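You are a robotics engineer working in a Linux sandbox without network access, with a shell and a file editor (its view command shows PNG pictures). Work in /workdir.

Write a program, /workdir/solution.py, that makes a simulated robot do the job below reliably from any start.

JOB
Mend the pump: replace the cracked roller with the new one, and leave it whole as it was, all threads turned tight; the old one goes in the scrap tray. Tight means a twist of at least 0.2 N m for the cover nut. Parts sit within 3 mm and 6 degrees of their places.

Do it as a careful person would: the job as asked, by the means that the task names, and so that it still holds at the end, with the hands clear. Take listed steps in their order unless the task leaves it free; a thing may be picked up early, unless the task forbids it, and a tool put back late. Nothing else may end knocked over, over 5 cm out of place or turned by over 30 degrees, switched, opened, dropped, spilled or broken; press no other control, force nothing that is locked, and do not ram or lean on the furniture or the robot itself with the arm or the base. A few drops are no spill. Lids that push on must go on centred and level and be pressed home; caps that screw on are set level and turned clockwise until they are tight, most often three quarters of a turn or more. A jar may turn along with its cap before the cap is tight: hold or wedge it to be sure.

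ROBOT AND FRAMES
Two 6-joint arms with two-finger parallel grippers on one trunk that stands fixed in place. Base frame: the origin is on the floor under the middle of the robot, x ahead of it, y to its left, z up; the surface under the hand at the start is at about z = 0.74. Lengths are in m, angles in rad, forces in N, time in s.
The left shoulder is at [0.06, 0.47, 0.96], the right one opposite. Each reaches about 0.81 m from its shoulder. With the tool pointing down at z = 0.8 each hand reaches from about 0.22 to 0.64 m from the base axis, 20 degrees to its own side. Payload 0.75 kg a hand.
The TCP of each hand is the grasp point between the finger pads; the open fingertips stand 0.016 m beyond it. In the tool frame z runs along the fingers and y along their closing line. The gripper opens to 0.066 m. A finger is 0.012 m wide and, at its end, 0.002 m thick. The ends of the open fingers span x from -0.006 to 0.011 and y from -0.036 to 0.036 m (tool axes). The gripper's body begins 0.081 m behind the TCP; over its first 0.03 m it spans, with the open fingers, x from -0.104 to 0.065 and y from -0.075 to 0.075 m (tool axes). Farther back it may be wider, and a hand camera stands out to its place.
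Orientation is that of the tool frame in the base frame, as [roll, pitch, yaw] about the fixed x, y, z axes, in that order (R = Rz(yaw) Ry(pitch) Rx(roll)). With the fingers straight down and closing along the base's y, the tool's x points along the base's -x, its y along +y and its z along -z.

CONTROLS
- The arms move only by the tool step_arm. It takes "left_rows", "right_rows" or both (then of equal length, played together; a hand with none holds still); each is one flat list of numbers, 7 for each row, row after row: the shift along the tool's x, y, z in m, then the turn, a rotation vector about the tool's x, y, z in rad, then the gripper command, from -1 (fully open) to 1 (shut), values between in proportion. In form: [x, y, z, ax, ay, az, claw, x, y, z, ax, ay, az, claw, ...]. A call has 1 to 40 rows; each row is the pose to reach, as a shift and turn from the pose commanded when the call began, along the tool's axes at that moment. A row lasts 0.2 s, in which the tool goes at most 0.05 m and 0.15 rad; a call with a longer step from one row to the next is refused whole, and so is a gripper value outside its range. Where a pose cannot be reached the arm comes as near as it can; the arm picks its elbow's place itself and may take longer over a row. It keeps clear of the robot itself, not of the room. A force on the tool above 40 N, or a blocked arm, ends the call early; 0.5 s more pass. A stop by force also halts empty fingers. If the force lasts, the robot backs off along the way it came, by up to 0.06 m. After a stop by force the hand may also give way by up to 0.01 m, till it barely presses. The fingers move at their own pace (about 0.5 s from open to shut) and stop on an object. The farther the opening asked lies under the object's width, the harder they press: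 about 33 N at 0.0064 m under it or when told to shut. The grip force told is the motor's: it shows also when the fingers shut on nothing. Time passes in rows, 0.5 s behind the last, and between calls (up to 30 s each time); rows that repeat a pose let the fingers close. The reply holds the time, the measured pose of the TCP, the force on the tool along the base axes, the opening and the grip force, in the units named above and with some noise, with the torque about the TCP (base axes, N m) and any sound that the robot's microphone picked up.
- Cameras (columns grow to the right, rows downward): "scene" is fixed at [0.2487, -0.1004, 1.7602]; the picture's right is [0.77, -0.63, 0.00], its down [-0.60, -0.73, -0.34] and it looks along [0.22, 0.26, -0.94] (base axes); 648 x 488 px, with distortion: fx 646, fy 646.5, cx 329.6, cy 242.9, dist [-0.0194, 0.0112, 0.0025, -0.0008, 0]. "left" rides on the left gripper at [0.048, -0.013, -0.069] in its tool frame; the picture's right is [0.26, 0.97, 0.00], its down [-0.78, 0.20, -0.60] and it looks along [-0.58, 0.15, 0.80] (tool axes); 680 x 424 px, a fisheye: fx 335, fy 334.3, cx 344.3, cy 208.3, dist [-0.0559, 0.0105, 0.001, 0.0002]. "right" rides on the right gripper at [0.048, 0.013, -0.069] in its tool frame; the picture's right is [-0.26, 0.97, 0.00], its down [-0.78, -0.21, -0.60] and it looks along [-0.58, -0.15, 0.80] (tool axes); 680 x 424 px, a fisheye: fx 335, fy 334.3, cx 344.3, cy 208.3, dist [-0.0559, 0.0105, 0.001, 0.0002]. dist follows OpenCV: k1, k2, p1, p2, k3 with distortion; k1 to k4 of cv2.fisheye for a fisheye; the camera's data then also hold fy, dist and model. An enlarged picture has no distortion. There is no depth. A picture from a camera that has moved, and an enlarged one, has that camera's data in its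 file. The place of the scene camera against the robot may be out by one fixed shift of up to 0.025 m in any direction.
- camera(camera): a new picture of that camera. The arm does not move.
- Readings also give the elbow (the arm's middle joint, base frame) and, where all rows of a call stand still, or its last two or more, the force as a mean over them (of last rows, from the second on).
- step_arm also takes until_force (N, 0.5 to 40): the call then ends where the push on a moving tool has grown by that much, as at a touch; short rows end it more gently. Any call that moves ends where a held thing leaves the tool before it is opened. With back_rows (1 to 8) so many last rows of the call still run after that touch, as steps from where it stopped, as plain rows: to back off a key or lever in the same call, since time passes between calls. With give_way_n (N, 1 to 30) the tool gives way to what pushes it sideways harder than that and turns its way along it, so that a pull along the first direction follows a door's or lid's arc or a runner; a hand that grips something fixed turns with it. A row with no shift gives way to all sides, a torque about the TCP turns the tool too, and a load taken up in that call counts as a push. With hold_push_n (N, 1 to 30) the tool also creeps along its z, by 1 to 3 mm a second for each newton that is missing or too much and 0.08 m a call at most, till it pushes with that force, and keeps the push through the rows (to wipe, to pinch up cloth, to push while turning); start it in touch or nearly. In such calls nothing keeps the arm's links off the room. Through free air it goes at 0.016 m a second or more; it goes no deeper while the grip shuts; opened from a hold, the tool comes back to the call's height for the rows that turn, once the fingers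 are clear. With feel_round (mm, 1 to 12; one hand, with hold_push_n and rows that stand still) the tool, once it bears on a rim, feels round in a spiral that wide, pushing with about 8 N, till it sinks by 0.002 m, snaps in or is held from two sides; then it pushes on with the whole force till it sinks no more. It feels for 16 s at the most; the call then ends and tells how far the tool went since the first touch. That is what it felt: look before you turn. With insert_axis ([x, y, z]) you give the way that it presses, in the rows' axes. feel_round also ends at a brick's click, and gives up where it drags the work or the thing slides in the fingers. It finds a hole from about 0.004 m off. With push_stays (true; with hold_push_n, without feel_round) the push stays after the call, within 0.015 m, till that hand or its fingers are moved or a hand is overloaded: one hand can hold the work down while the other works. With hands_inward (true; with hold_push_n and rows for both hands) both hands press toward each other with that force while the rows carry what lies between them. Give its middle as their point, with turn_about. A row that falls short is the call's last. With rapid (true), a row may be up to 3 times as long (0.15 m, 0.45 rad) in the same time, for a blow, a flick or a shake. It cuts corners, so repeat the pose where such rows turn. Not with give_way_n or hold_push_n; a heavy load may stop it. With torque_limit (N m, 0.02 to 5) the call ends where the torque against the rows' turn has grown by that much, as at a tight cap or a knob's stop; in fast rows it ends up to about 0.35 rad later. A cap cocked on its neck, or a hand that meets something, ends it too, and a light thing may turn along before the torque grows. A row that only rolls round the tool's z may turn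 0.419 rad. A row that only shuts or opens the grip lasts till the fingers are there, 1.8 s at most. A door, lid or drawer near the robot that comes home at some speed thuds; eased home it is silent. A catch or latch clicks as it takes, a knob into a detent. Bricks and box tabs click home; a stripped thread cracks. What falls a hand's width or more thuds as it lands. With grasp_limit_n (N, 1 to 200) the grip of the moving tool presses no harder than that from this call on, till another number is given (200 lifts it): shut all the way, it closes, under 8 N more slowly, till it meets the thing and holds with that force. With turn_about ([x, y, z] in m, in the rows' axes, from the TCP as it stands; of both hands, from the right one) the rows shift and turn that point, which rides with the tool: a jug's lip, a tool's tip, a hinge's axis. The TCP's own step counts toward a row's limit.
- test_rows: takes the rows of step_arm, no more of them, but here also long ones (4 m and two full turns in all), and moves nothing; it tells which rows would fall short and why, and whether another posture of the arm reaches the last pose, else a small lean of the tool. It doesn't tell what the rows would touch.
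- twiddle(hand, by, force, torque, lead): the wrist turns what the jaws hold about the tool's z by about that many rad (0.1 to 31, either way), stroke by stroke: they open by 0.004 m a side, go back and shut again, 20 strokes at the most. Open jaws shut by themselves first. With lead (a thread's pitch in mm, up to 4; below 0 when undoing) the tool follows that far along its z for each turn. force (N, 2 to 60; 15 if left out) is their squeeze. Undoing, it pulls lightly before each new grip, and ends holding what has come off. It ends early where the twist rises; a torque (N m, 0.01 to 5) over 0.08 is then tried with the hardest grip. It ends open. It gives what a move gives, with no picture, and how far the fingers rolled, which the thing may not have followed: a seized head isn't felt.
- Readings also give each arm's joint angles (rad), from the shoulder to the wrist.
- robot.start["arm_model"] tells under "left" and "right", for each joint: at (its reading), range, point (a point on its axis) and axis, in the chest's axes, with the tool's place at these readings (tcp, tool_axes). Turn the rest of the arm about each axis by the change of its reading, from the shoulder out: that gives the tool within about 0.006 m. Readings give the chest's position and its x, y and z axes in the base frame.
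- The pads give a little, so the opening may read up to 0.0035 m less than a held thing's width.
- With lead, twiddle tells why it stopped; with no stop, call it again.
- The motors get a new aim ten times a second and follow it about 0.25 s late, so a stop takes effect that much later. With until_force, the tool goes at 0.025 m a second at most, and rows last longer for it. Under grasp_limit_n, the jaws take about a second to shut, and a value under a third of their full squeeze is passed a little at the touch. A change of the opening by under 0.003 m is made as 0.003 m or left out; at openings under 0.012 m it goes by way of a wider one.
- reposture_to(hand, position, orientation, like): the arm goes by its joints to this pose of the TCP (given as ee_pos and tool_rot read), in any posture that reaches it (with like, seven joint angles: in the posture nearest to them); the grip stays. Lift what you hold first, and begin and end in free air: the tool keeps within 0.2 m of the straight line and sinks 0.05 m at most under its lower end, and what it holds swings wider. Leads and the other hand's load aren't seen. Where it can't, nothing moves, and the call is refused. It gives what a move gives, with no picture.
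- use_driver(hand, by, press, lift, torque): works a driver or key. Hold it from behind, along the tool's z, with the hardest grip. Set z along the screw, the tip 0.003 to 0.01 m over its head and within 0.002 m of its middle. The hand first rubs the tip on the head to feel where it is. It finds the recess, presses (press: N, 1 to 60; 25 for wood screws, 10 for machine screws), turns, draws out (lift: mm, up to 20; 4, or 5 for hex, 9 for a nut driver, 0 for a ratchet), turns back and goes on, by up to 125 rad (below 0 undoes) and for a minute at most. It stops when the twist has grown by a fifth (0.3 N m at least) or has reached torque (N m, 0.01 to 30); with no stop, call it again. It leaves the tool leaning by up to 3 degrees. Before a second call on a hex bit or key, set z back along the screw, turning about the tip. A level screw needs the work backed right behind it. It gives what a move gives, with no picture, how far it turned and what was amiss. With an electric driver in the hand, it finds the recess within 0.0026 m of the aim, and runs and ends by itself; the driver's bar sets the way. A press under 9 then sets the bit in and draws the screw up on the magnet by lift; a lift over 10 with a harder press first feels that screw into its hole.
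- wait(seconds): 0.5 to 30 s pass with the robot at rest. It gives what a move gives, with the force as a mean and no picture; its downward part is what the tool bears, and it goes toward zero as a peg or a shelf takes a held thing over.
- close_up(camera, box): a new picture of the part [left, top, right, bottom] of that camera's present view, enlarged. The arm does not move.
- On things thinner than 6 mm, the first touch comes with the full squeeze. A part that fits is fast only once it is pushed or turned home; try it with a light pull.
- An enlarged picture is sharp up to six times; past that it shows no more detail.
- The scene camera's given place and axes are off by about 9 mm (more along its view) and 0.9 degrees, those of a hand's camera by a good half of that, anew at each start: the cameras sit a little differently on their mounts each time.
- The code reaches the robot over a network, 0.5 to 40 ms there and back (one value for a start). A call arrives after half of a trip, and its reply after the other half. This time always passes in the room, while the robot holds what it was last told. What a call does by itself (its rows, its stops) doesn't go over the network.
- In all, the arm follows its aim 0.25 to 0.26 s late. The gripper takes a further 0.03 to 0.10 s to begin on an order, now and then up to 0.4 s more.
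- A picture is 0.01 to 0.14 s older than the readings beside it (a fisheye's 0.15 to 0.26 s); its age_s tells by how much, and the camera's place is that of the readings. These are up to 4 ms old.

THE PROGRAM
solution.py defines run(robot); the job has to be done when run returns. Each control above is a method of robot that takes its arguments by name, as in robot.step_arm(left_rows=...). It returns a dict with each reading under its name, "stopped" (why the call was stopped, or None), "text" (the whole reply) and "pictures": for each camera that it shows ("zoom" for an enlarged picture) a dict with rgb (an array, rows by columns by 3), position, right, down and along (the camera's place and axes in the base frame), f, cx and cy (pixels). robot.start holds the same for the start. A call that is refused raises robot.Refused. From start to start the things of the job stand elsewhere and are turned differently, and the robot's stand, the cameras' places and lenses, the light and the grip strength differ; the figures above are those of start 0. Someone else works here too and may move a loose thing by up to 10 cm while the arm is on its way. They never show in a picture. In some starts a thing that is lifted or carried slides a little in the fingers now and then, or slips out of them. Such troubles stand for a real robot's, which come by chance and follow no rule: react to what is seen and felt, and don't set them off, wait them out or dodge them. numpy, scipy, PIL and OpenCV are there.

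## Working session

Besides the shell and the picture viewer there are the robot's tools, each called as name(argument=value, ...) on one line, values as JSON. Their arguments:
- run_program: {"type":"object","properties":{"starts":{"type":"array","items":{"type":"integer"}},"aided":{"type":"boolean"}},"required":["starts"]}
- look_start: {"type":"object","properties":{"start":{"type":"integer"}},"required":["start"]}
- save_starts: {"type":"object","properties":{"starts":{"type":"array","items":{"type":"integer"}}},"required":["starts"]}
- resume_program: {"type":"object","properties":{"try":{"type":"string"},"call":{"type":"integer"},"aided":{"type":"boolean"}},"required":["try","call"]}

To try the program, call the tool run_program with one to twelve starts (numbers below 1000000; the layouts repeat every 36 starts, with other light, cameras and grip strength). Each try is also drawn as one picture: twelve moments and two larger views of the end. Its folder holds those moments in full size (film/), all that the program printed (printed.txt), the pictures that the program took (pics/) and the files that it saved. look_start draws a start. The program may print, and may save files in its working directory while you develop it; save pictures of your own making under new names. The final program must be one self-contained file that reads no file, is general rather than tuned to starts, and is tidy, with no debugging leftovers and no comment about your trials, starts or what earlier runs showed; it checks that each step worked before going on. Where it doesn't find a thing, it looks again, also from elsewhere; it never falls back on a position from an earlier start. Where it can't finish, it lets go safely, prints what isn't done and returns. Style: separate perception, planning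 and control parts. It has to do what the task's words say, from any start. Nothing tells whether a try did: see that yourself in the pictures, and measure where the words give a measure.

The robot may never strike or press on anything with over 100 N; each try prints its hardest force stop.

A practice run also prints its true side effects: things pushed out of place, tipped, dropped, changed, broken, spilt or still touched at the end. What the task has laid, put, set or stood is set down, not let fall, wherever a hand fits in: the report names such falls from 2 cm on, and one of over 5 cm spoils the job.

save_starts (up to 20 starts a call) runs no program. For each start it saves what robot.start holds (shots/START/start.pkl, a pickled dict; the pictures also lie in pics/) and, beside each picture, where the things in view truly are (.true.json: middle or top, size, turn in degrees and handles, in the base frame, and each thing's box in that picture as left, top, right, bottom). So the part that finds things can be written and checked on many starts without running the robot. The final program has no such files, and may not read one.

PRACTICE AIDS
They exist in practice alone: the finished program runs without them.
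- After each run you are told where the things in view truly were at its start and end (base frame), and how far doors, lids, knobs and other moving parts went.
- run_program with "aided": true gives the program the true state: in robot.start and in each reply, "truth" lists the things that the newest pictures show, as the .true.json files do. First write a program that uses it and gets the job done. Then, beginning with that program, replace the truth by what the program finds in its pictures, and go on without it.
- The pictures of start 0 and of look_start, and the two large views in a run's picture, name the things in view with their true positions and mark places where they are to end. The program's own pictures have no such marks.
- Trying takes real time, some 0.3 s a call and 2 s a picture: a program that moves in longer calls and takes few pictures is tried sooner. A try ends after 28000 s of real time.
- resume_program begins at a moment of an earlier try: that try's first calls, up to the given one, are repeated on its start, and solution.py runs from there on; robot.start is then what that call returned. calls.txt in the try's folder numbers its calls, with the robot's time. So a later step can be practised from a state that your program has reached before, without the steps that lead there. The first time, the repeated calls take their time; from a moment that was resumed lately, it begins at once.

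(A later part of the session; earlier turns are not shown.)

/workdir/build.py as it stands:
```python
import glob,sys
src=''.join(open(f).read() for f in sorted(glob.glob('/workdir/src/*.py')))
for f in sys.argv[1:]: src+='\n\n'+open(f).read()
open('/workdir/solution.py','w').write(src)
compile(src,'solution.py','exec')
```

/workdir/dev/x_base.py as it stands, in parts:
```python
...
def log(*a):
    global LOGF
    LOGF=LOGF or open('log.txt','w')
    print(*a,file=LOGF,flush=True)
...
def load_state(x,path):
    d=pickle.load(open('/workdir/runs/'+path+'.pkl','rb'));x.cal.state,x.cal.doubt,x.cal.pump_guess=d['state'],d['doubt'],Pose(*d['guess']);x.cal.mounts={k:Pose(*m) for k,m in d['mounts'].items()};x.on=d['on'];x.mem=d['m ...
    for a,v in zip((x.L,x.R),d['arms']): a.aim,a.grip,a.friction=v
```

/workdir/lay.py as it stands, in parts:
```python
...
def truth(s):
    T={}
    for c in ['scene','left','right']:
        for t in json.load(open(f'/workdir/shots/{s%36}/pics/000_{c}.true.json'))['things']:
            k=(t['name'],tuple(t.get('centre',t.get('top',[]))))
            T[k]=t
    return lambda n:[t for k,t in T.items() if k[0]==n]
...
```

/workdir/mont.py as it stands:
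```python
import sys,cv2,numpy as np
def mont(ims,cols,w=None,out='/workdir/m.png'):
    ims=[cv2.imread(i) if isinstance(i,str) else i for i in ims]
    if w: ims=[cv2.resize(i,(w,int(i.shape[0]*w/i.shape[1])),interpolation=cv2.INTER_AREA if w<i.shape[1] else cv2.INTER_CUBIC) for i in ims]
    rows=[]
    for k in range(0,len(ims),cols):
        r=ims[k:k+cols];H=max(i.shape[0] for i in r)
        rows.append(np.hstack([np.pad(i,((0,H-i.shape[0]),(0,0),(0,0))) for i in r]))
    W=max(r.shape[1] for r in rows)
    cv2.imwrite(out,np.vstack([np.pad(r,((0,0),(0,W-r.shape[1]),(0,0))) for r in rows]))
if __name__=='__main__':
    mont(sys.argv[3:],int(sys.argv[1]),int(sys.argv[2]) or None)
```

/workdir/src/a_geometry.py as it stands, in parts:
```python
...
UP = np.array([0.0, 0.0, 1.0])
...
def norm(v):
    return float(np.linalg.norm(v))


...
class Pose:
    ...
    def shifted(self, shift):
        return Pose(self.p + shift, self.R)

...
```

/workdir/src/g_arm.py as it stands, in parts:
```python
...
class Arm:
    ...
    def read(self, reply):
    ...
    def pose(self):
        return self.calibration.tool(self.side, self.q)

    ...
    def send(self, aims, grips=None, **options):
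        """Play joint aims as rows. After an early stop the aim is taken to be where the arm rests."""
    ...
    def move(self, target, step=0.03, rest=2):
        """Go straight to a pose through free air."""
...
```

```bash
cd /workdir; cat dev/x3.py dev/x4.py dev/ba.py dev/t2.py; cat runs/010_start0/log.txt | cut -c1-220 | tail -30; cat lay.py; python3 -c "
import json
d=json.load(open('shots/0/pics/000_scene.true.json')) if __import__('os').path.exists('shots/0/pics/000_scene.true.json') else None
print(json.dumps(d)[:3500])"; ls shots/0 shots/0/*
```

```text
def roll(L,a,n=None):
    n=n or int(math.ceil(abs(a)/.3));return [L.aim+np.eye(6)[5]*a*(i+1)/n*SG for i in range(n)]
SG=1
def experiment(x):
    global SG
    load_state(x,'008_start0/nut');L=x.L
    SG=np.sign(L.chain.forward(L.q)[1][5,5]);log('SG',SG)
    def nut(): 
        t=L.reply.get('truth',[]);return [(a['centre'],a['yaw'],a['tilt'],a['foot_top_z']) for a in t if a['name']=='cover nut' and a['centre'][1]>.15],[a['yaw'] for a in t if a['name']=='pump drive']
    P=x.cal.pump()
    L.aim=L.q+(L.aim-L.q)*.3
    L.send(roll(L,-28*DEG));x.say(L,'start')
    for i in range(22):
        L.set_grip(0,rows=3,grasp_limit_n=200 if i<2 else 12);x.say(L,' grip')
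        if i==0:
            for k in range(4): L.send(roll(L,14*DEG,3));x.say(L,'  part');log(nut())
        else: L.send(roll(L,56*DEG));x.say(L,' turn');log(nut())
        if i%4==1: x.zoom(L,P((-.082,0,.11)),90,'tw')
        L.send([L.aim]*2+roll(L,-56*DEG),[.032]*6)
        if nut()[0] and nut()[0][0][0][2]>.866: break
    x.say(L,'end');x.look(L);save_state(x,'nut')
def roll(L,a,n=None,base=None):
    base=L.aim if base is None else base
    n=n or int(math.ceil(abs(a)/.4));return [base+np.eye(6)[5]*a*(i+1)/n for i in range(n)]
def experiment(x):
    load_state(x,'009_start0/nut');L=x.L
    def nut(): 
        t=L.reply.get('truth',[]);return [(a['centre'],a['yaw'],a['tilt']) for a in t if a['name']=='cover nut' and a['centre'][1]>.15]
    P=x.cal.pump()
    x.go(L,x.at(P,-82,0,125,-30),tries=4)
    L.aim=L.q.copy()
    for i in range(12):
        up=roll(L,60*DEG);dn=roll(L,-60*DEG,base=up[-1])
        A=[L.aim]+up+[up[-1]]+[up[-1]]+dn+[dn[-1]];G=[.022]*5+[.031]*5
        L.send(A*2+A[:5],G*2+G[:5],grasp_limit_n=200);x.say(L,'turn');log(nut())
        a0=L.aim.copy();z0=L.pose.p[2]
        aims,_=L.against_friction(L.line(L.pose.shifted(UP*.003),.0015));L.send(aims+aims[-1:]);x.say(L,' pull');log(nut())
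        if L.pose.p[2]-z0>.002 and L.force[2]>-3: break
        L.send([a0,a0]+dn+[dn[-1]],[.022]+[.031]*5)
    x.zoom(L,P((-.082,0,.11)),90,'off')
    save_state(x,'off')
    L.move(L.pose.shifted(UP*.012),step=.004);x.say(L,'up');log(nut());x.zoom(L,L.pose((0,0,.012)),90,'up')
    L.move(L.pose.shifted(UP*.03),step=.01);x.say(L,'up');log(nut());x.zoom(L,L.pose((0,0,.015)),90,'up');x.zoom(L,P((-.082,0,.105)),50,'stud');x.look(L)
    save_state(x,'held')
def support(s,n,bore):
    nxy=np.hypot(n[:,0],n[:,1])
    h=n[:,:2]@np.array(s.at)+np.abs(n[:,:2])@np.array(s.half)+(s.radius-s.fillet)*nxy+np.where(n[:,2]>0,s.top-s.fillet,s.bottom+s.fillet)*n[:,2]+s.fillet
    hb=n[:,:2]@np.array(s.at)-s.bore*nxy+s.top*n[:,2]
    return np.where(bore,hb,h)
def ba(model,d,free,obs,reaches=(8,6,4,3,2,2,2),prior=3.0,verbose=True):
    """obs: list of dict(views,pose,others[,tag]); model(d,tag)"""
    d=dict(d);d0=dict(d)
    for reach in reaches:
        K=len(free);H=np.eye(K)/prior**2;g=np.array([(d0[k]-d[k])/prior**2 for k in free]);sh=[];rs=[]
        for o in obs:
            S=model(d,o.get('tag'))
            f=fit_body(Body(S,o['pose']),o['others'],o['views'],spread(o.get('slack',.01),o.get('tslack',.05)),reaches=(reach,max(2,reach//2)))
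            o['pose']=f.pose;o['fit']=f;b=Body(S,f.pose);sh.append(f.share)
            JJ=[];rr=[];ww=[]
            for v in o['views']:
                c=visible_contour(b,o['others'],v)
                if len(c)<5: continue
                sc=max(1,v.focal[0]/335)**.5
                px,n=image_frame(c,b.pose,v);off,tr=find_edges(c,px,n,v,math.ceil(reach*sc))
                Jp=np.column_stack([np.sum((v.project(nudged(b.pose,e,b.pose.p)(c.points))-px)*n,1) for e in np.eye(6)*1e-5])/1e-5
                ppm=np.sum((v.project(b.pose(c.points+1e-5*c.normals))-px)*n,1)/1e-5*MM
                Jd=np.zeros((len(c),K))
                for j,k in enumerate(free):
                    S2=model({**d,k:d[k]+.01},o.get('tag'))
                    for i,(s,s2) in enumerate(zip(S,S2)):
                        m=c.solid==i
                        if m.any() and isinstance(s,Prism) and s!=s2:
                            bore=(np.abs(np.linalg.norm(c.points[m,:2]/MM-s.at,axis=1)-s.bore)<.01)&(s.bore>0)
                            Jd[m,j]=(support(s2,c.normals[m],bore)-support(s,c.normals[m],bore))/.01*ppm[m]
                JJ.append(np.hstack([Jp,Jd])/sc);rr.append(off/sc);ww.append(tr*c.weight/(1+(off/sc/max(.6,reach/3))**2)**2)
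            if not JJ: continue
            J=np.vstack(JJ);r=np.concatenate(rr);w=np.concatenate(ww);rs.append(np.sqrt((w*r*r).sum()/max(w.sum(),1e-6)))
            A=J.T@(J*w[:,None]);A[:6,:6]+=np.diag(np.r_[np.ones(3)/o.get('slack',.01)**2,np.ones(3)/o.get('tslack',.05)**2]);bb=J.T@(w*r)
            X=np.linalg.solve(A[:6,:6],A[:6,6:])
            H+=A[6:,6:]-A[6:,:6]@X;g+=bb[6:]-X.T@bb[:6]
        st=np.linalg.solve(H,g)
        for k,x in zip(free,st): d[k]+=1.2*x
    if verbose: print('share %.2f rms %.2f'%(np.mean(sh),np.mean(rs)),' '.join('%s=%.2f(%.2f)'%(k,d[k],s) for k,s in zip(free,np.sqrt(np.diag(np.linalg.inv(H))))))
    return d
exec(open('/workdir/dev/t1.py').read().split("if __name__")[0])
def pump(d,tag=None):
    S=[Prism('white',d['fr'],0,d['bz'],half=(d['ba']-d['fr'],d['bb']-d['fr']),fillet=d['fr'],spacing=3),
       Prism('dark',d['rr'],d['bz'],d['rz'],bore=d['ri'])]
    for s in (1,-1):
        S+=[Prism('dark',0.01,d['bz'],d['az'],at=(s*65,0),half=(15,d['aw'])),
            Prism('dark',d['pr'],d['bz'],d['rz'],at=(s*d['px'],0)),
            Prism('black',d['nr'],d['n0'],d['n1'],at=(s*d['px'],0))]
    S+=[Prism('steel',d['plr'],112,d['pz']),Prism('steel',d['hr'],d['pz'],133),Prism('red',d['cr'],d['c0'],d['c1'],fillet=1.5),
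        Prism('black',d['hf'],d['h0'],d['h1'],half=(d['ha']-d['hf'],d['hb']-d['hf']),fillet=d['hf'])]
    return S
d.update(bz=75,rr=52,ba=105,bb=70,n0=100,n1=116,plr=33,cr=12,c0=133,c1=149,h1=174)
obs=[]
for run in ['006_start0','006_start4','006_start22']:
    L=pickle.load(open(f'/workdir/runs/{run}/log.pkl','rb'))
    t=[t for t in L[0][1]['truth'] if t['name']=='pump drive'][0]
    pose=Pose(t['centre'][:2]+[.75],rot_z(t['yaw']*DEG))
    for p in [l for l in L if l[0]=='pic']:
        v=View(p[3]);F=Body(fingers(p[2]['left_gripper_width']*1000),toolpose(p[2]))
        f=fit_body(Body(pump(d),pose),[F],[v],.02,.1,pivot=v.pose.p,reaches=(30,20,12,8,5,3,2,2))
        if f.share>.5: pose=f.pose;obs.append(dict(views=[v],pose=f.pose,others=[F],run=run,r=p[2],true=Pose(t['centre'][:2]+[.75],rot_z(t['yaw']*DEG))))
        print('%.2f'%f.share,end=' ')
free=[k for k in d if k not in('ba',)]
d=ba(pump,d,free,obs)
d=ba(pump,d,free,obs,reaches=(3,2,2,2,2))
pickle.dump((d,[{k:(o[k].p,o[k].R) if isinstance(o[k],Pose) else o[k] for k in ('pose','run','r','true')}|{'cam':(o['views'][0].pose.p,o['views'][0].pose.R)} for o in obs]),open('/workdir/dev/ba1.pkl','wb'))
mont([overlay(obs[i]['views'][0],[Body(pump(d),obs[i]['pose'])],obs[i]['others'],crop=(80,0,600,440)) for i in [1,5,13,15,18,-2]],3)
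[([0.406, 0.198, 0.864], -155.0, 0)]
 pull t=252.0 p [-80.3    0.67 123.94] tilt [ 0.01 -0.18] yaw 29.9 w 24.7 sq 13.3 F [ 0.   0.3 -1.1] [-0.05 -0.11  0.02] None {}
[([0.406, 0.198, 0.865], -155.0, 0)]
turn t=260.7 p [-80.55   0.45 122.85] tilt [-0.05 -0.08] yaw 29.8 w 24.7 sq 12.9 F [0.3 0.5 0.7] [ 0.03  0.03 -0.03] None {}
[([0.406, 0.198, 0.864], 22.0, 0)]
 pull t=262.2 p [-80.1    0.89 124.05] tilt [-0.04 -0.08] yaw 29.9 w 24.7 sq 13.3 F [-0.6  1.  -2. ] [-0.07 -0.1   0.01] None {}
[([0.406, 0.198, 0.865], 23.0, 0)]
turn t=271.3 p [-80.93   0.21 122.55] tilt [-0.14 -0.13] yaw 30.0 w 24.7 sq 12.3 F [ 0.3  0.2 -0.1] [ 0.01  0.03 -0.01] None {}
[([0.406, 0.198, 0.864], -158.0, 0)]
 pull t=272.8 p [-80.6    0.65 123.83] tilt [-0.08 -0.23] yaw 30.1 w 24.7 sq 12.6 F [-0.2  0.8 -2.4] [-0.01 -0.09 -0.02] None {}
[([0.406, 0.198, 0.865], -158.0, 0)]
turn t=282.0 p [-80.95   0.41 122.85] tilt [-0.14 -0.13] yaw 29.9 w 24.7 sq 12.5 F [ 1.1 -0.5  0.3] [ 0.01  0.01 -0.01] None {}
[([0.406, 0.198, 0.864], 20.0, 0)]
 pull t=283.5 p [-80.64   1.05 124.04] tilt [-0.12 -0.18] yaw 30.0 w 24.7 sq 12.0 F [ 0.2 -0.5 -1.5] [-0.06 -0.1  -0.02] None {}
[([0.406, 0.198, 0.866], 20.0, 0)]
turn t=293.0 p [-80.64   0.34 123.05] tilt [-0.06 -0.08] yaw 29.6 w 24.7 sq 13.5 F [-1.   1.4  0.9] [-0.02 -0.08 -0.02] None {}
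[([0.406, 0.198, 0.864], -164.0, 0)]
 pull t=294.5 p [-80.51   0.76 124.74] tilt [-0.13 -0.18] yaw 29.8 w 24.7 sq 13.3 F [-0.1  0.5 -2.8] [-0.07 -0.08 -0.02] None {}
[([0.406, 0.198, 0.866], -163.0, 0)]
turn t=303.3 p [-80.84   0.32 123.15] tilt [-0.14 -0.13] yaw 29.9 w 24.7 sq 12.8 F [0.3 0.  1. ] [-0.02  0.   -0.01] None {}
[([0.406, 0.198, 0.864], 15.0, 0)]
 pull t=304.8 p [-80.94   0.22 124.14] tilt [-0.23 -0.18] yaw 30.2 w 24.7 sq 12.2 F [-0.5  0.5 -3. ] [-0.03 -0.04  0.  ] None {}
[([0.406, 0.198, 0.865], 15.0, 0)]
STATE off t 306.8
up t=308.8 p [-80.43   0.37 130.93] tilt [-0.2 -0.4] yaw -29.4 w 30.7 sq 0.0 F [ 0.3  0.9 -2.3] [-0.04 -0.07 -0.01] None {}
[([0.406, 0.198, 0.864], 15.0, 0)]
up t=310.7 p [-80.29   0.59 161.12] tilt [-0.15 -0.43] yaw -29.3 w 30.7 sq 0.0 F [ 0.3  0.3 -1.3] [-0.05 -0.07  0.03] None {}
[([0.406, 0.198, 0.864], 15.0, 0)]
look 0.73 380 change [ 0.66 -0.09 -0.03] [-0.03  0.05  0.1 ] sd [0.06 0.09 0.13 0.07 0.05 0.06]
STATE held t 310.7
import json,pickle,numpy as np
def truth(s):
    T={}
    for c in ['scene','left','right']:
        for t in json.load(open(f'/workdir/shots/{s%36}/pics/000_{c}.true.json'))['things']:
            k=(t['name'],tuple(t.get('centre',t.get('top',[]))))
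            T[k]=t
    return lambda n:[t for k,t in T.items() if k[0]==n]
if __name__=='__main__':
  L=np.array([.06,.47]);R=np.array([.06,-.47])
  for s in range(36):
    g=truth(s)
    p=g('pump drive')[0]; c=np.array(p['centre'][:2]); y=np.radians(p['yaw']); u=np.array([np.cos(y),np.sin(y)])
    sp=[t for t in g('roller') if t['centre'][2]<0.8][0]['centre'][:2]
    tr=g('scrap')
    f=lambda q:'%3d/%3d'%(np.linalg.norm(q-L)*1000,np.linalg.norm(q-R)*1000)
    print(s,'c',f(c),'nutR',f(c+.082*u),'nutL',f(c-.082*u),'sp',f(np.array(sp)),'tray',f(np.array(tr[0]['top'][:2])) if tr else None, tr[0]['top'][:2] if tr else '')
{"time_s": 0.0, "things": [{"name": "pump drive", "centre": [0.398, 0.117, 0.821], "size": [0.21, 0.14, 0.143], "yaw": -95.0, "tilt": 0, "foot_top_z": [0.75, 0.893], "box": [227, 210, 370, 373]}, {"name": "roller", "centre": [0.555, 0.234, 0.765], "size": [0.022, 0.022, 0.03], "yaw": 161.0, "tilt": 0, "foot_top_z": [0.75, 0.78], "box": [317, 177, 330, 196]}, {"name": "roller", "centre": [0.409, 0.094, 0.847], "size": [0.022, 0.022, 0.03], "yaw": -95.0, "tilt": 0, "foot_top_z": [0.832, 0.862], "box": [306, 282, 316, 297]}, {"name": "roller plate", "centre": [0.398, 0.117, 0.872], "size": [0.066, 0.066, 0.021], "yaw": -95.0, "tilt": 0, "foot_top_z": [0.862, 0.883], "box": [270, 254, 316, 299]}, {"name": "pump cover", "centre": [0.398, 0.117, 0.884], "size": [0.19, 0.106, 0.079], "yaw": -95.0, "tilt": 0, "foot_top_z": [0.845, 0.924], "box": [255, 233, 333, 335]}, {"name": "shaft cap", "centre": [0.398, 0.117, 0.891], "size": [0.024, 0.024, 0.016], "yaw": -95.0, "tilt": 0, "foot_top_z": [0.883, 0.899], "box": [284, 263, 301, 281]}, {"name": "cover nut", "centre": [0.406, 0.198, 0.858], "size": [0.026, 0.026, 0.016], "yaw": -95.0, "tilt": 0, "foot_top_z": [0.85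, 0.866], "box": [254, 224, 272, 243]}, {"name": "cover nut", "centre": [0.391, 0.035, 0.858], "size": [0.026, 0.026, 0.016], "yaw": -95.0, "tilt": 0, "foot_top_z": [0.85, 0.866], "box": [316, 313, 334, 333]}, {"name": "cracked roller", "centre": [0.373, 0.119, 0.847], "size": [0.022, 0.022, 0.03], "yaw": -95.0, "tilt": 0, "foot_top_z": [0.832, 0.862], "box": [271, 285, 284, 299]}, {"name": "scrap", "top": [0.528, -0.071, 0.754], "size": [0.094, 0.074], "yaw": -92.0}, {"name": "blue kit board", "centre": [0.435, 0.162, 0.745], "size": [0.6, 0.32, 0.01], "yaw": -92.0, "tilt": 0, "foot_top_z": [0.74, 0.75], "box": [120, 90, 489, 459]}, {"name": "sample label", "centre": [0.536, -0.235, 0.815], "size": [0.095, 0.095, 0.0], "yaw": -90.0, "tilt": 0, "foot_top_z": [0.814, 0.816], "box": [475, 364, 568, 460]}, {"name": "scrap tray", "centre": [0.528, -0.071, 0.763], "size": [0.1, 0.08, 0.026], "yaw": -92.0, "tilt": 0, "foot_top_z": [0.75, 0.776], "box": [396, 294, 474, 374]}, {"name": "brown mailer left inner wall", "centre": [0.415, -0.331, 0.741], "handles": [[0.415, -0.308, 0.741]], "moves": "turns", "axis": [1.0, 0.0, 0.0], "pivot": [0.415, -0.362, 0.741], "now": 0.0, "shut_open": [90.0, 0.0], "box": [491, 476, 527, 494]}, {"name": "label feeder", "centre": [0.571, -0.235, 0.777], "size": [0.12, 0.118, 0.075], "yaw": -90.0, "tilt": 0, "foot_top_z": [0.74, 0.815], "box": [475, 339, 594, 452]}]}
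shots/0/start.pkl

shots/0:
pics
start.pkl

shots/0/pics:
000_left.json
000_left.png
000_left.true.json
000_right.json
000_right.png
000_right.true.json
000_scene.json
000_scene.png
000_scene.true.json
```

View /workdir/start0/pics/000_scene.png

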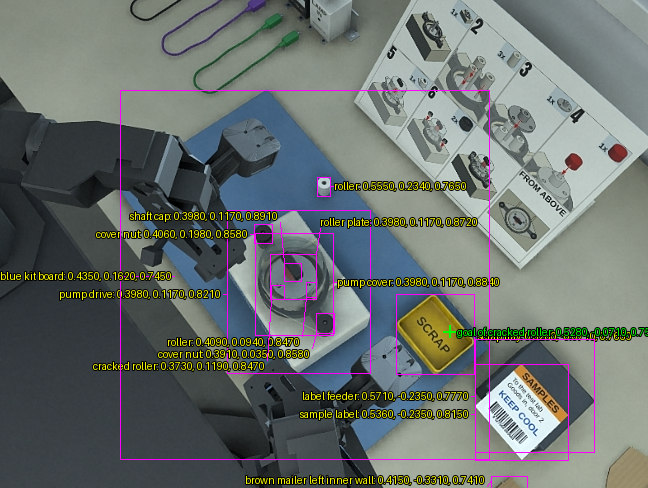

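View /workdir/start0/pics/000_left.png

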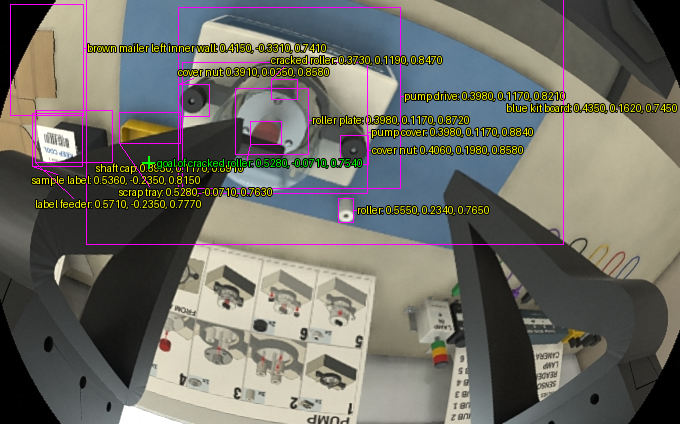

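```bash
cd /workdir; cat > dev/x5.py <<'EOF'
def experiment(x):
    load_state(x,'010_start0/held');L=x.L
    L.move(L.pose.shifted(UP*.05),rest=3)
    D=[]
    def st(a,n=1):
        L.send([a]*n);D.append((L.reply['time_s'],a.copy(),L.q.copy(),L.force.copy(),L.torque.copy()))
    q0=L.q.copy();sc=np.array([.4,2,1.4,.6,.6,.6])*1e-3
    seq=list(range(1,14))+list(range(12,-14,-1))+list(range(-12,14))
    for k in seq: st(q0+k*sc)
    for k in range(4): st(q0+13*sc)
    for k in range(5): st(q0+4*sc)
    for k in range(3): st(q0-13*sc)
    for k in range(3): st(q0+13*sc)
    for k in range(3): st(q0-33*sc)
    for k in range(3): st(q0+33*sc)
    for k in range(3): st(q0-100*sc*[3,.3,.3,3,3,3])
    for k in range(3): st(q0)
    for t,a,q,f,tq in D: log('%.1f'%t,(a-q0)*1000,(q-q0)*1000,(a-q)*1000,f)
EOF
python3 build.py dev/x_base.py dev/x5.py
```

```text
(no output)
```

resume_program(try="010_start0", call=167, aided=true)

```text
start 0: the program ran to its end; ended at 371 s after 82 calls; force stops 0; side effects: none; picture: runs/011_start0/film.png
truly, at the start (base frame, m): pump drive middle [0.398, 0.117, 0.821], turned -95.0 degrees; roller middle [0.555, 0.234, 0.765], turned 161.0 degrees; roller middle [0.409, 0.094, 0.847], turned -95.0 degrees; roller plate middle [0.398, 0.117, 0.872], turned -95.0 degrees; pump cover middle [0.398, 0.117, 0.884], turned -95.0 degrees; shaft cap middle [0.398, 0.117, 0.891], turned -95.0 degrees; cover nut middle [0.406, 0.198, 0.858], turned -95.0 degrees; cover nut middle [0.391, 0.035, 0.858], turned -95.0 degrees; cracked roller middle [0.373, 0.119, 0.847], turned -95.0 degrees; scrap top [0.528, -0.071, 0.754], turned -92.0 degrees; blue kit board middle [0.435, 0.162, 0.745], turned -92.0 degrees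; sample label middle [0.536, -0.235, 0.815], turned -90.0 degrees; scrap tray middle [0.528, -0.071, 0.763], turned -92.0 degrees; brown mailer left inner wall middle [0.415, -0.331, 0.741], turned to 0.0 degrees (shut 90.0, open 0.0); label feeder middle [0.571, -0.235, 0.777], turned -90.0 degrees
truly, at the end (base frame, m): pump drive middle [0.399, 0.116, 0.821], turned -95.0 degrees; roller middle [0.555, 0.234, 0.765], turned 161.0 degrees; roller middle [0.409, 0.094, 0.847], turned -95.0 degrees; roller middle [0.413, 0.137, 0.847], turned -95.0 degrees; roller plate middle [0.399, 0.116, 0.872], turned -95.0 degrees; pump cover middle [0.399, 0.116, 0.884], turned -95.0 degrees; shaft cap middle [0.399, 0.116, 0.891], turned -95.0 degrees; cover nut middle [0.406, 0.198, 0.864], turned 15.0 degrees; cover nut middle [0.391, 0.035, 0.858], turned -95.0 degrees; cracked roller middle [0.374, 0.119, 0.847], turned -95.0 degrees; scrap top [0.528, -0.071, 0.754], turned -92.0 degrees; blue kit board middle [0.435, 0.162, 0.745], turned -92.0 degrees; brown mailer left front ear middle [0.318, -0.405, 0.741], turned to -0.0 degrees (shut 90.0, open 0.0); scrap tray middle [0.528, -0.071, 0.763], turned -92.0 degrees; brown mailer left wall top middle [0.415, -0.365, 0.741], turned to 0.0 degrees (shut 90.0, open 0.0); brown mailer left inner wall middle [0.415, -0.331, 0.741], turned to 0.0 degrees (shut 90.0, open 0.0)
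truly, parts that move: brown mailer left inner wall turns from 90 (shut) to 0 (open) degrees: 0 at the start, 0 to 0 on the way, 0 at the end; brown mailer left front ear turns from 90 (shut) to 0 (open) degrees: -0 at the start, -0 to -0 on the way, -0 at the end; brown mailer left wall top turns from 90 (shut) to 0 (open) degrees: 0 at the start, 0 to 0 on the way, 0 at the end
```

```bash
cd /workdir; cut -c1-200 runs/011_start0/log.txt | awk 'NR%2==1 || NR>63' | sed 's/  */ /g'
```

```text
Traceback (most recent call last):
 File "solution.py", line 778, in experiment
 L.send([a]*n);D.append((L.reply['time_s'],a.copy(),L.q.copy(),L.force.copy(),L.torque.copy()))
 File "solution.py", line 631, in send
```

```bash
cd /workdir; tail -2 runs/011_start0/log.txt; sed -i 's/\[3,.3,.3,3,3,3\]/[1,.3,.3,1,1,1]/; s/q0-33\*sc/q0-20*sc/; s/q0+33\*sc/q0+20*sc/; s/^    def st(a,n=1):/    def st(a,n=1):\n        if np.abs(a-L.aim).max()>.04: L.send([(a+L.aim)\/2,a]);return/' dev/x5.py; python3 - <<'EOF'
s=open('/workdir/dev/x5.py').read()
s=s.replace("        if np.abs(a-L.aim).max()>.04: L.send([(a+L.aim)/2,a]);return\n        L.send([a]*n);D.append((L.reply['time_s'],a.copy(),L.q.copy(),L.force.copy(),L.torque.copy()))","        L.send([(a+L.aim)/2,a] if np.abs(a-L.aim).max()>.04 else [a]);log('%.1f'%L.reply['time_s'],(a-q0)*1000,(L.q-q0)*1000,L.force)")
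open('/workdir/dev/x5.py','w').write(s)
EOF
cat dev/x5.py; python3 build.py dev/x_base.py dev/x5.py
```

```text
Refused: row 1 steps farther than a row can; nothing moved

def experiment(x):
    load_state(x,'010_start0/held');L=x.L
    L.move(L.pose.shifted(UP*.05),rest=3)
    D=[]
    def st(a,n=1):
        L.send([(a+L.aim)/2,a] if np.abs(a-L.aim).max()>.04 else [a]);log('%.1f'%L.reply['time_s'],(a-q0)*1000,(L.q-q0)*1000,L.force)
    q0=L.q.copy();sc=np.array([.4,2,1.4,.6,.6,.6])*1e-3
    seq=list(range(1,14))+list(range(12,-14,-1))+list(range(-12,14))
    for k in seq: st(q0+k*sc)
    for k in range(4): st(q0+13*sc)
    for k in range(5): st(q0+4*sc)
    for k in range(3): st(q0-13*sc)
    for k in range(3): st(q0+13*sc)
    for k in range(3): st(q0-20*sc)
    for k in range(3): st(q0+20*sc)
    for k in range(3): st(q0-100*sc*[1,.3,.3,1,1,1])
    for k in range(3): st(q0)
    for t,a,q,f,tq in D: log('%.1f'%t,(a-q0)*1000,(q-q0)*1000,(a-q)*1000,f)
```

resume_program(try="010_start0", call=167)

```text
start 0: the program ran to its end; ended at 381 s after 93 calls; force stops 0; side effects: none; picture: runs/012_start0/film.png
truly, at the start (base frame, m): pump drive middle [0.398, 0.117, 0.821], turned -95.0 degrees; roller middle [0.555, 0.234, 0.765], turned 161.0 degrees; roller middle [0.409, 0.094, 0.847], turned -95.0 degrees; roller plate middle [0.398, 0.117, 0.872], turned -95.0 degrees; pump cover middle [0.398, 0.117, 0.884], turned -95.0 degrees; shaft cap middle [0.398, 0.117, 0.891], turned -95.0 degrees; cover nut middle [0.406, 0.198, 0.858], turned -95.0 degrees; cover nut middle [0.391, 0.035, 0.858], turned -95.0 degrees; cracked roller middle [0.373, 0.119, 0.847], turned -95.0 degrees; scrap top [0.528, -0.071, 0.754], turned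 -92.0 degrees; blue kit board middle [0.435, 0.162, 0.745], turned -92.0 degrees; sample label middle [0.536, -0.235, 0.815], turned -90.0 degrees; scrap tray middle [0.528, -0.071, 0.763], turned -92.0 degrees; brown mailer left inner wall middle [0.415, -0.331, 0.741], turned to 0.0 degrees (shut 90.0, open 0.0); label feeder middle [0.571, -0.235, 0.777], turned -90.0 degrees
truly, at the end (base frame, m): pump drive middle [0.399, 0.116, 0.821], turned -95.0 degrees; roller middle [0.555, 0.234, 0.765], turned 161.0 degrees; roller middle [0.409, 0.094, 0.847], turned -95.0 degrees; roller middle [0.413, 0.137, 0.847], turned -95.0 degrees; roller plate middle [0.399, 0.116, 0.872], turned -95.0 degrees; pump cover middle [0.399, 0.116, 0.884], turned -95.0 degrees; shaft cap middle [0.399, 0.116, 0.891], turned -95.0 degrees; cover nut middle [0.406, 0.198, 0.864], turned 15.0 degrees; cover nut middle [0.391, 0.035, 0.858], turned -95.0 degrees; cracked roller middle [0.374, 0.119, 0.847], turned -95.0 degrees; scrap top [0.528, -0.071, 0.754], turned -92.0 degrees; blue kit board middle [0.435, 0.162, 0.745], turned -92.0 degrees; brown mailer left front ear middle [0.318, -0.405, 0.741], turned to -0.0 degrees (shut 90.0, open 0.0); brown mailer left wall top middle [0.415, -0.365, 0.741], turned to 0.0 degrees (shut 90.0, open 0.0); brown mailer left inner wall middle [0.415, -0.331, 0.741], turned to 0.0 degrees (shut 90.0, open 0.0); scrap tray middle [0.528, -0.071, 0.763], turned -92.0 degrees
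truly, parts that move: brown mailer left inner wall turns from 90 (shut) to 0 (open) degrees: 0 at the start, 0 to 0 on the way, 0 at the end; brown mailer left front ear turns from 90 (shut) to 0 (open) degrees: -0 at the start, -0 to -0 on the way, -0 at the end; brown mailer left wall top turns from 90 (shut) to 0 (open) degrees: 0 at the start, 0 to 0 on the way, 0 at the end; brown mailer left outer wall turns from 90 (shut) to 0 (open) degrees: 0 at the start, 0 to 0 on the way, 0 at the end
```

```bash
cd /workdir; python3 - <<'EOF'
import re,numpy as np
rows=[[float(v) for v in re.findall(r'-?\d+\.?\d*',l)] for l in open('runs/012_start0/log.txt')]
A=np.array(rows)
for i,r in enumerate(A):
    if i%2==0 or i>63: print('%d %.1f |'%(i,r[0]),' '.join('%5.1f/%5.1f'%(a,q) for a,q in zip(r[1:7],r[7:13])),'|',r[13:])
EOF
```

```text
0 313.1 |   0.4/  0.8   2.0/  0.1   1.4/ -0.7   0.6/  0.1   0.6/  2.6   0.6/  0.8 | [ 0.5 -0.7 -0.5]
2 314.6 |   1.2/  1.9   6.0/ -0.3   4.2/  2.6   1.8/  0.1   1.8/ -0.3   1.8/  1.7 | [ 2.8 -1.8  1.3]
4 316.1 |   2.0/  2.5  10.0/ -0.9   7.0/  7.0   3.0/  0.3   3.0/  0.8   3.0/  2.2 | [ 1.9 -0.9  2.5]
6 317.6 |   2.8/  3.0  14.0/  0.1   9.8/  9.1   4.2/  5.6   4.2/  1.4   4.2/  3.4 | [-0.2  0.1  0.7]
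8 319.1 |   3.6/  3.1  18.0/  5.7  12.6/  8.5   5.4/  5.9   5.4/  5.5   5.4/  3.3 | [-1.4  0.8  0.9]
10 320.5 |   4.4/  4.8  22.0/ 12.1  15.4/ 12.2   6.6/  4.5   6.6/  9.3   6.6/  6.9 | [-2.6  1.3  0.2]
12 322.0 |   5.2/  5.5  26.0/ 11.5  18.2/ 16.2   7.8/  5.5   7.8/  3.9   7.8/  7.2 | [ 0.7 -0.7  1.5]
14 323.4 |   4.4/  5.8  22.0/ 12.6  15.4/ 15.6   6.6/  4.6   6.6/  5.4   6.6/  7.8 | [-0.1 -0.5 -0.3]
16 324.9 |   3.6/  5.9  18.0/ 12.1  12.6/ 16.4   5.4/  4.7   5.4/  6.0   5.4/  7.8 | [-1.6  0.9 -0.3]
18 326.4 |   2.8/  5.9  14.0/ 11.7   9.8/ 16.2   4.2/  4.6   4.2/  5.6   4.2/  7.9 | [-1.6  1.  -1.3]
20 327.8 |   2.0/  5.9  10.0/ 11.7   7.0/ 15.1   3.0/  4.5   3.0/  2.8   3.0/  8.0 | [-1.5  1.6 -1.8]
22 329.3 |   1.2/  4.6   6.0/ 11.8   4.2/ 12.4   1.8/  6.2   1.8/  2.4   1.8/  4.3 | [ 2.3 -0.9 -0.3]
24 330.8 |   0.4/  3.8   2.0/ 11.8   1.4/ 10.8   0.6/  1.0   0.6/  2.2   0.6/  4.8 | [ 1.1 -1.1 -1.4]
26 332.3 |  -0.4/  3.7  -2.0/ 10.2  -1.4/  6.9  -0.6/  0.9  -0.6/  2.7  -0.6/  4.9 | [ 1.2 -0.6 -1.5]
28 333.7 |  -1.2/  3.8  -6.0/  4.9  -4.2/  5.2  -1.8/  0.6  -1.8/  0.7  -1.8/  5.3 | [ 0.1 -1.5 -1.6]
30 335.2 |  -2.0/  1.9 -10.0/  1.1  -7.0/  1.9  -3.0/  2.2  -3.0/  0.9  -3.0/  1.3 | [ 0.8 -1.3 -1.9]
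32 336.7 |  -2.8/  1.8 -14.0/ -2.4  -9.8/ -1.0  -4.2/ -3.1  -4.2/ -2.6  -4.2/  2.6 | [-1.   0.3 -2.3]
34 338.2 |  -3.6/  1.7 -18.0/ -9.5 -12.6/ -4.3  -5.4/ -2.5  -5.4/ -3.1  -5.4/  0.6 | [ 1.8 -1.8 -0.4]
36 339.6 |  -4.4/  1.0 -22.0/-14.4 -15.4/ -6.2  -6.6/ -2.8  -6.6/ -8.3  -6.6/  1.3 | [ 2.8 -1.7  0.1]
38 341.1 |  -5.2/ -1.4 -26.0/-16.9 -18.2/ -7.0  -7.8/ -6.0  -7.8/ -7.9  -7.8/ -2.5 | [ 1.3 -1.5 -1.5]
40 342.6 |  -4.4/ -0.5 -22.0/-18.5 -15.4/ -6.3  -6.6/ -8.0  -6.6/ -8.9  -6.6/ -1.1 | [ 3.2 -1.4 -0.7]
42 344.0 |  -3.6/ -0.8 -18.0/-18.6 -12.6/ -6.9  -5.4/ -8.0  -5.4/ -8.3  -5.4/ -1.4 | [ 2.2 -0.9 -0.6]
44 345.5 |  -2.8/  0.1 -14.0/-18.6  -9.8/ -7.1  -4.2/ -8.0  -4.2/ -7.0  -4.2/ -0.6 | [-0.2  0.4 -0.5]
46 347.0 |  -2.0/  0.5 -10.0/-18.6  -7.0/ -0.5  -3.0/ -0.7  -3.0/ -7.8  -3.0/ -0.7 | [ 2.1 -1.2  0.2]
48 348.5 |  -1.2/  0.9  -6.0/-19.5  -4.2/  0.8  -1.8/ -0.6  -1.8/ -3.4  -1.8/  0.6 | [-1.2  1.3 -0.2]
50 349.9 |  -0.4/  0.8  -2.0/-19.1  -1.4/  0.9  -0.6/ -0.6  -0.6/ -2.8  -0.6/ -1.4 | [0.7 0.  2.4]
52 351.5 |   0.4/  2.2   2.0/-14.4   1.4/  1.8   0.6/ -2.4   0.6/ -0.4   0.6/  1.1 | [0.5 0.6 0.5]
54 353.0 |   1.2/  2.4   6.0/ -9.9   4.2/  3.7   1.8/  3.0   1.8/  0.0   1.8/  2.0 | [-0.5  1.7  1. ]
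56 354.4 |   2.0/  2.4  10.0/ -4.9   7.0/  5.3   3.0/  3.2   3.0/  3.5   3.0/  1.7 | [-0.2 -0.3  0.7]
58 355.9 |   2.8/  1.9  14.0/ -1.1   9.8/  8.3   4.2/  4.5   4.2/  5.6   4.2/  0.7 | [-0.5 -0.2  1. ]
60 357.3 |   3.6/  3.9  18.0/  4.0  12.6/  8.5   5.4/  2.7   5.4/  5.3   5.4/  2.9 | [-0.4 -0.1  0.8]
62 358.8 |   4.4/  4.8  22.0/  7.0  15.4/ 14.2   6.6/  8.2   6.6/  3.3   6.6/  4.2 | [ 0.4 -0.1  0.4]
64 360.2 |   5.2/  5.2  26.0/ 11.2  18.2/ 13.8   7.8/  8.5   7.8/  8.6   7.8/  4.4 | [ 0.5 -0.6  1. ]
65 361.0 |   5.2/  5.3  26.0/ 10.7  18.2/ 17.7   7.8/  8.5   7.8/  6.2   7.8/  4.3 | [ 2.5 -0.2  2.1]
66 361.7 |   5.2/  5.3  26.0/ 10.3  18.2/ 18.9   7.8/  8.5   7.8/  5.3   7.8/  4.2 | [1.2 0.  1.5]
67 362.4 |   5.2/  5.4  26.0/ 11.5  18.2/ 17.6   7.8/  8.6   7.8/  7.5   7.8/  4.3 | [ 0.7 -0.4  1. ]
68 363.2 |   5.2/  5.2  26.0/ 11.5  18.2/ 18.3   7.8/  8.6   7.8/  6.8   7.8/  4.1 | [ 1.  -0.7  0.7]
69 363.9 |   1.6/  5.4   8.0/ 11.6   5.6/ 16.1   2.4/  3.3   2.4/  5.1   2.4/  3.7 | [-1.2  0.3 -1.9]
70 364.6 |   1.6/  5.3   8.0/ 10.9   5.6/ 16.0   2.4/  3.2   2.4/  4.8   2.4/  3.6 | [-0.3  1.3 -0.9]
71 365.3 |   1.6/  5.2   8.0/ 11.5   5.6/ 14.4   2.4/  3.2   2.4/  5.8   2.4/  3.6 | [-0.9  0.7 -1.8]
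72 366.1 |   1.6/  4.9   8.0/ 11.4   5.6/ 13.9   2.4/  3.2   2.4/  6.5   2.4/  3.3 | [-0.6  0.5 -1.5]
73 366.8 |   1.6/  5.0   8.0/ 10.3   5.6/ 14.7   2.4/  3.1   2.4/  4.7   2.4/  3.4 | [-0.8  0.3 -0.5]
74 367.5 |  -5.2/ -2.8 -26.0/-15.6 -18.2/ -7.8  -7.8/  0.1  -7.8/ -5.2  -7.8/-12.9 | [ 0.8 -1.  -2.3]
75 368.2 |  -5.2/ -3.2 -26.0/-15.9 -18.2/-10.1  -7.8/  0.1  -7.8/ -4.6  -7.8/-13.3 | [ 0.4 -0.4 -1. ]
76 369.0 |  -5.2/ -3.8 -26.0/-17.2 -18.2/ -9.1  -7.8/  1.1  -7.8/ -6.2  -7.8/-13.1 | [ 0.9 -1.  -1.2]
77 369.9 |   5.2/  6.5  26.0/ 10.5  18.2/ 13.1   7.8/  1.2   7.8/  5.2   7.8/  5.4 | [ 0.9 -0.8  1.2]
78 370.6 |   5.2/  6.8  26.0/ 10.3  18.2/ 15.2   7.8/  1.2   7.8/  4.3   7.8/  5.6 | [-0.2 -0.7  0.2]
79 371.4 |   5.2/  6.8  26.0/  9.9  18.2/ 16.1   7.8/  1.2   7.8/  3.8   7.8/  5.6 | [ 0.6 -0.3  1.4]
80 372.3 |  -8.0/ -2.9 -40.0/-30.2 -28.0/-17.2 -12.0/ -6.3 -12.0/ -5.3 -12.0/-14.2 | [ 0.1 -0.3 -2.8]
81 373.0 |  -8.0/ -3.0 -40.0/-30.6 -28.0/-18.2 -12.0/ -6.3 -12.0/ -5.8 -12.0/-14.2 | [ 0.5 -0.3 -1.6]
82 373.7 |  -8.0/ -2.9 -40.0/-31.1 -28.0/-18.1 -12.0/ -6.3 -12.0/ -7.4 -12.0/-14.1 | [ 0.3 -0.6 -1.5]
83 374.8 |   8.0/  7.0  40.0/ 24.4  28.0/ 25.4  12.0/ 11.9  12.0/  8.3  12.0/  9.2 | [-0.3  0.2 -0.5]
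84 375.5 |   8.0/  7.0  40.0/ 24.7  28.0/ 26.3  12.0/ 13.1  12.0/ 10.2  12.0/  8.9 | [-0.5  1.4  0.1]
85 376.2 |   8.0/  6.9  40.0/ 25.0  28.0/ 26.2  12.0/ 13.1  12.0/ 10.9  12.0/  8.8 | [-0.4  0.4  0. ]
86 377.2 | -40.0/-39.7 -60.0/-52.4 -42.0/-28.7 -60.0/-52.0 -60.0/-57.9 -60.0/-58.3 | [ 0.7 -0.1 -1.8]
87 378.0 | -40.0/-39.3 -60.0/-52.6 -42.0/-30.2 -60.0/-55.1 -60.0/-57.2 -60.0/-57.5 | [ 0.9 -1.1 -1.6]
88 378.7 | -40.0/-39.2 -60.0/-52.3 -42.0/-31.8 -60.0/-55.1 -60.0/-56.0 -60.0/-57.4 | [-0.3 -0.4 -1.3]
89 379.6 |   0.0/  0.0   0.0/-15.1   0.0/ -8.2   0.0/ -2.9   0.0/ -0.3   0.0/ -8.6 | [1.1 0.6 0.2]
90 380.4 |   0.0/  0.1   0.0/-14.1   0.0/ -7.7   0.0/ -2.8   0.0/  0.1   0.0/ -8.6 | [-0.4  0.6  2.1]
91 381.1 |   0.0/  0.2   0.0/-14.2   0.0/ -6.8   0.0/ -2.8   0.0/ -0.6   0.0/ -8.5 | [0.7 0.2 0.6]
```

```bash
cd /workdir; python3 - <<'EOF'
from lay import *
L=np.array([.06,.47]);R=np.array([.06,-.47])
for s in range(36):
    g=truth(s)
    p=g('pump drive')[0]; c=np.array(p['centre'][:2]); y=np.radians(p['yaw']); u=np.array([np.cos(y),np.sin(y)])
    sp=np.array([t for t in g('roller') if t['centre'][2]<0.8][0]['centre'][:2])
    tr=g('scrap');b=g('blue kit board')[0]
    yb=np.radians(b['yaw']);Rb=np.array([[np.cos(yb),np.sin(yb)],[-np.sin(yb),np.cos(yb)]]);bc=np.array(b['centre'][:2])
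    f=lambda q:'%3d/%3d'%(np.linalg.norm(q-L)*1000,np.linalg.norm(q-R)*1000)
    B=lambda q:'%4d,%4d'%tuple(Rb@(q-bc)*1000)
    t=np.array(tr[0]['top'][:2]) if tr else np.zeros(2)
    print('%2d'%s,'nR',f(c+.082*u),'nL',f(c-.082*u)[:3],'sp',f(sp)[:3],'tr',f(t),'|bd %d,%d,%d'%(*(bc*1000),b['yaw']),'p',B(c),'%d'%(p['yaw']-b['yaw']),'s',B(sp),'t',B(t))
EOF
```

```text
 0 nR 546/603 nL 439 sp 548 tr 715/615 |bd 435,162,-92 p   46, -35 -3 s  -76, 117 t  229, 101Traceback (most recent call last):
  File "<stdin>", line 7, in <module>
IndexError: list index out of range
```

```bash
cd /workdir; python3 - <<'EOF'
from lay import *
L=np.array([.06,.47]);R=np.array([.06,-.47])
for s in range(36):
    g=truth(s)
    p=g('pump drive')[0]; c=np.array(p['centre'][:2]); y=np.radians(p['yaw']); u=np.array([np.cos(y),np.sin(y)])
    sp=np.array([t for t in g('roller') if t['centre'][2]<0.8][0]['centre'][:2])
    tr=g('scrap');b=(g('blue kit board') or [dict(yaw=-90,centre=[0,0])])[0]
    yb=np.radians(b['yaw']);Rb=np.array([[np.cos(yb),np.sin(yb)],[-np.sin(yb),np.cos(yb)]]);bc=np.array(b['centre'][:2])
    f=lambda q:'%3d/%3d'%(np.linalg.norm(q-L)*1000,np.linalg.norm(q-R)*1000)
    B=lambda q:'%4d,%4d'%tuple(Rb@(q-bc)*1000)
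    t=np.array(tr[0]['top'][:2]) if tr else np.zeros(2)
    print('%2d'%s,'nR',f(c+.082*u),'nL',f(c-.082*u)[:3],'sp',f(sp)[:3],'tr',f(t),'|bd %d,%d,%d'%(*(bc*1000),b['yaw']),'p',B(c),'%d'%(p['yaw']-b['yaw']),'s',B(sp),'t',B(t))
EOF
python3 mont.py 3 520 shots/{8,28,19,35,1,18}/pics/000_scene.png
```

```text
 0 nR 546/603 nL 439 sp 548 tr 715/615 |bd 435,162,-92 p   46, -35 -3 s  -76, 117 t  229, 101
 1 nR 473/695 nL 390 sp 403 tr 651/616 |bd 0,0,-90 p -219, 405 -5 s -360, 448 t   24, 485
 2 nR 497/712 nL 434 sp 288 tr 654/618 |bd 379,201,-87 p  -14,  66 -13 s -101, -81 t  230,  98
 3 nR 472/727 nL 373 sp 476 tr 647/652 |bd 421,239,-93 p   -4,  -9 8 s -156, 100 t  230, 100
 4 nR 462/657 nL 375 sp 285 tr 670/634 |bd 420,209,-92 p   13, -49 -7 s -187, -89 t  230, 100
 5 nR 516/623 nL 385 sp 275 tr 681/628 |bd 378,172,-80 p   24, -12 -3 s -184, -40 t  229,  99
 6 nR 514/583 nL 399 sp 355 tr 665/555 |bd 373,168,-96 p   48, -18 1 s -192,   4 t  229,  98
 7 nR 558/687 nL 415 sp 352 tr 681/640 |bd 429,204,-91 p   41,   6 22 s -117, -51 t  231,  99
 8 nR 614/618 nL 457 sp 544 tr 782/655 |bd 480,124,-85 p   42, -60 21 s -107,  82 t  230,  99
 9 nR 546/585 nL 449 sp 357 tr 624/746 |bd 434,151,-92 p   48, -41 -9 s -232, -35 t   57, 123
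10 nR 540/668 nL 428 sp 484 tr 668/613 |bd 406,198,-93 p   32,  26 7 s -121, 106 t  230, 101
11 nR 585/664 nL 510 sp 401 tr 674/593 |bd 436,106,-95 p  -31,  47 -6 s -202, -25 t  155,  61
12 nR 606/561 nL 454 sp 569 tr 742/618 |bd 437,135,-87 p   81, -57 13 s   -4,  90 t  230,  99
13 nR 401/810 nL 380 sp 233 tr 474/620 |bd 0,0,-90 p -344, 421 -12 s -413, 286 t  -84, 338
14 nR 571/638 nL 409 sp 420 tr 726/576 |bd 396,121,-87 p    9,  -2 31 s -171,  55 t  230,  98
15 nR 580/574 nL 467 sp 333 tr 723/535 |bd 359,1,-90 p  -77,  43 -5 s -219, -77 t  127, 111
16 nR 549/660 nL 436 sp 372 tr 673/601 |bd 370,171,-85 p   23,  61 -1 s  -18, -71 t  229, 100
17 nR 455/776 nL 383 sp 505 tr 638/622 |bd 0,0,-90 p -292, 433 1 s -108, 414 t   11, 480
18 nR 574/630 nL 456 sp 594 tr 767/607 |bd 474,121,-95 p    6, -41 8 s  -31,  81 t  230, 100
19 nR 480/652 nL 359 sp 631 tr 640/673 |bd 436,175,-91 p   -8, -72 6 s   79, 131 t  150,  85
20 nR 553/589 nL 452 sp 318 tr 667/537 |bd 350,154,-94 p   47,  51 -5 s -102, -58 t  230,  99
21 nR 526/701 nL 468 sp 365 tr 671/647 |bd 416,210,-89 p   16,  50 -14 s  -19, -81 t  228, 102
22 nR 495/585 nL 369 sp 336 tr 578/721 |bd 385,119,-93 p  -11, -58 2 s -203, -32 t   13, 119
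23 nR 495/685 nL 426 sp 372 tr 599/567 |bd 358,125,-92 p  -77,  65 -9 s  -37, -86 t  143,  53
24 nR 538/635 nL 434 sp 562 tr 693/623 |bd 427,183,-92 p   40, -11 -1 s   41,  88 t  228, 101
25 nR 482/646 nL 362 sp 512 tr 695/633 |bd 429,186,-90 p    6, -67 4 s -121, 117 t  229, 100
26 nR 468/636 nL 373 sp 502 tr 658/577 |bd 0,0,-90 p -179, 358 -8 s -186, 475 t   53, 460
27 nR 587/600 nL 425 sp 318 tr 751/576 |bd 415,103,-88 p   22, -33 28 s -186, -88 t  230,  98
28 nR 630/747 nL 468 sp 441 tr 750/690 |bd 497,180,-88 p   35,   4 42 s -206,   4 t  229, 100
29 nR 602/533 nL 528 sp 364 tr 750/516 |bd 381,76,-92 p   41,  31 -22 s -100,-104 t  230,  98
30 nR 539/824 nL 443 sp 413 tr 609/669 |bd 0,0,-90 p -285, 511 14 s -203, 376 t  -40, 493
31 nR 580/527 nL 538 sp 275 tr 750/521 |bd 360,68,-86 p   36,  39 -41 s -223, -80 t  230,  99
32 nR 520/728 nL 434 sp 541 tr 645/588 |bd 0,0,-90 p -219, 461 0 s  -40, 390 t   38, 459
33 nR 494/650 nL 387 sp 354 tr 564/861 |bd 0,0,-90 p -176, 384 -1 s -511, 412 t -224, 569
34 nR 536/600 nL 390 sp 567 tr 705/614 |bd 421,166,-90 p   48, -62 14 s   47,  85 t  230, 100
35 nR 618/613 nL 466 sp 636 tr 761/597 |bd 454,116,-93 p   44, -22 24 s   15, 120 t  230, 101
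```

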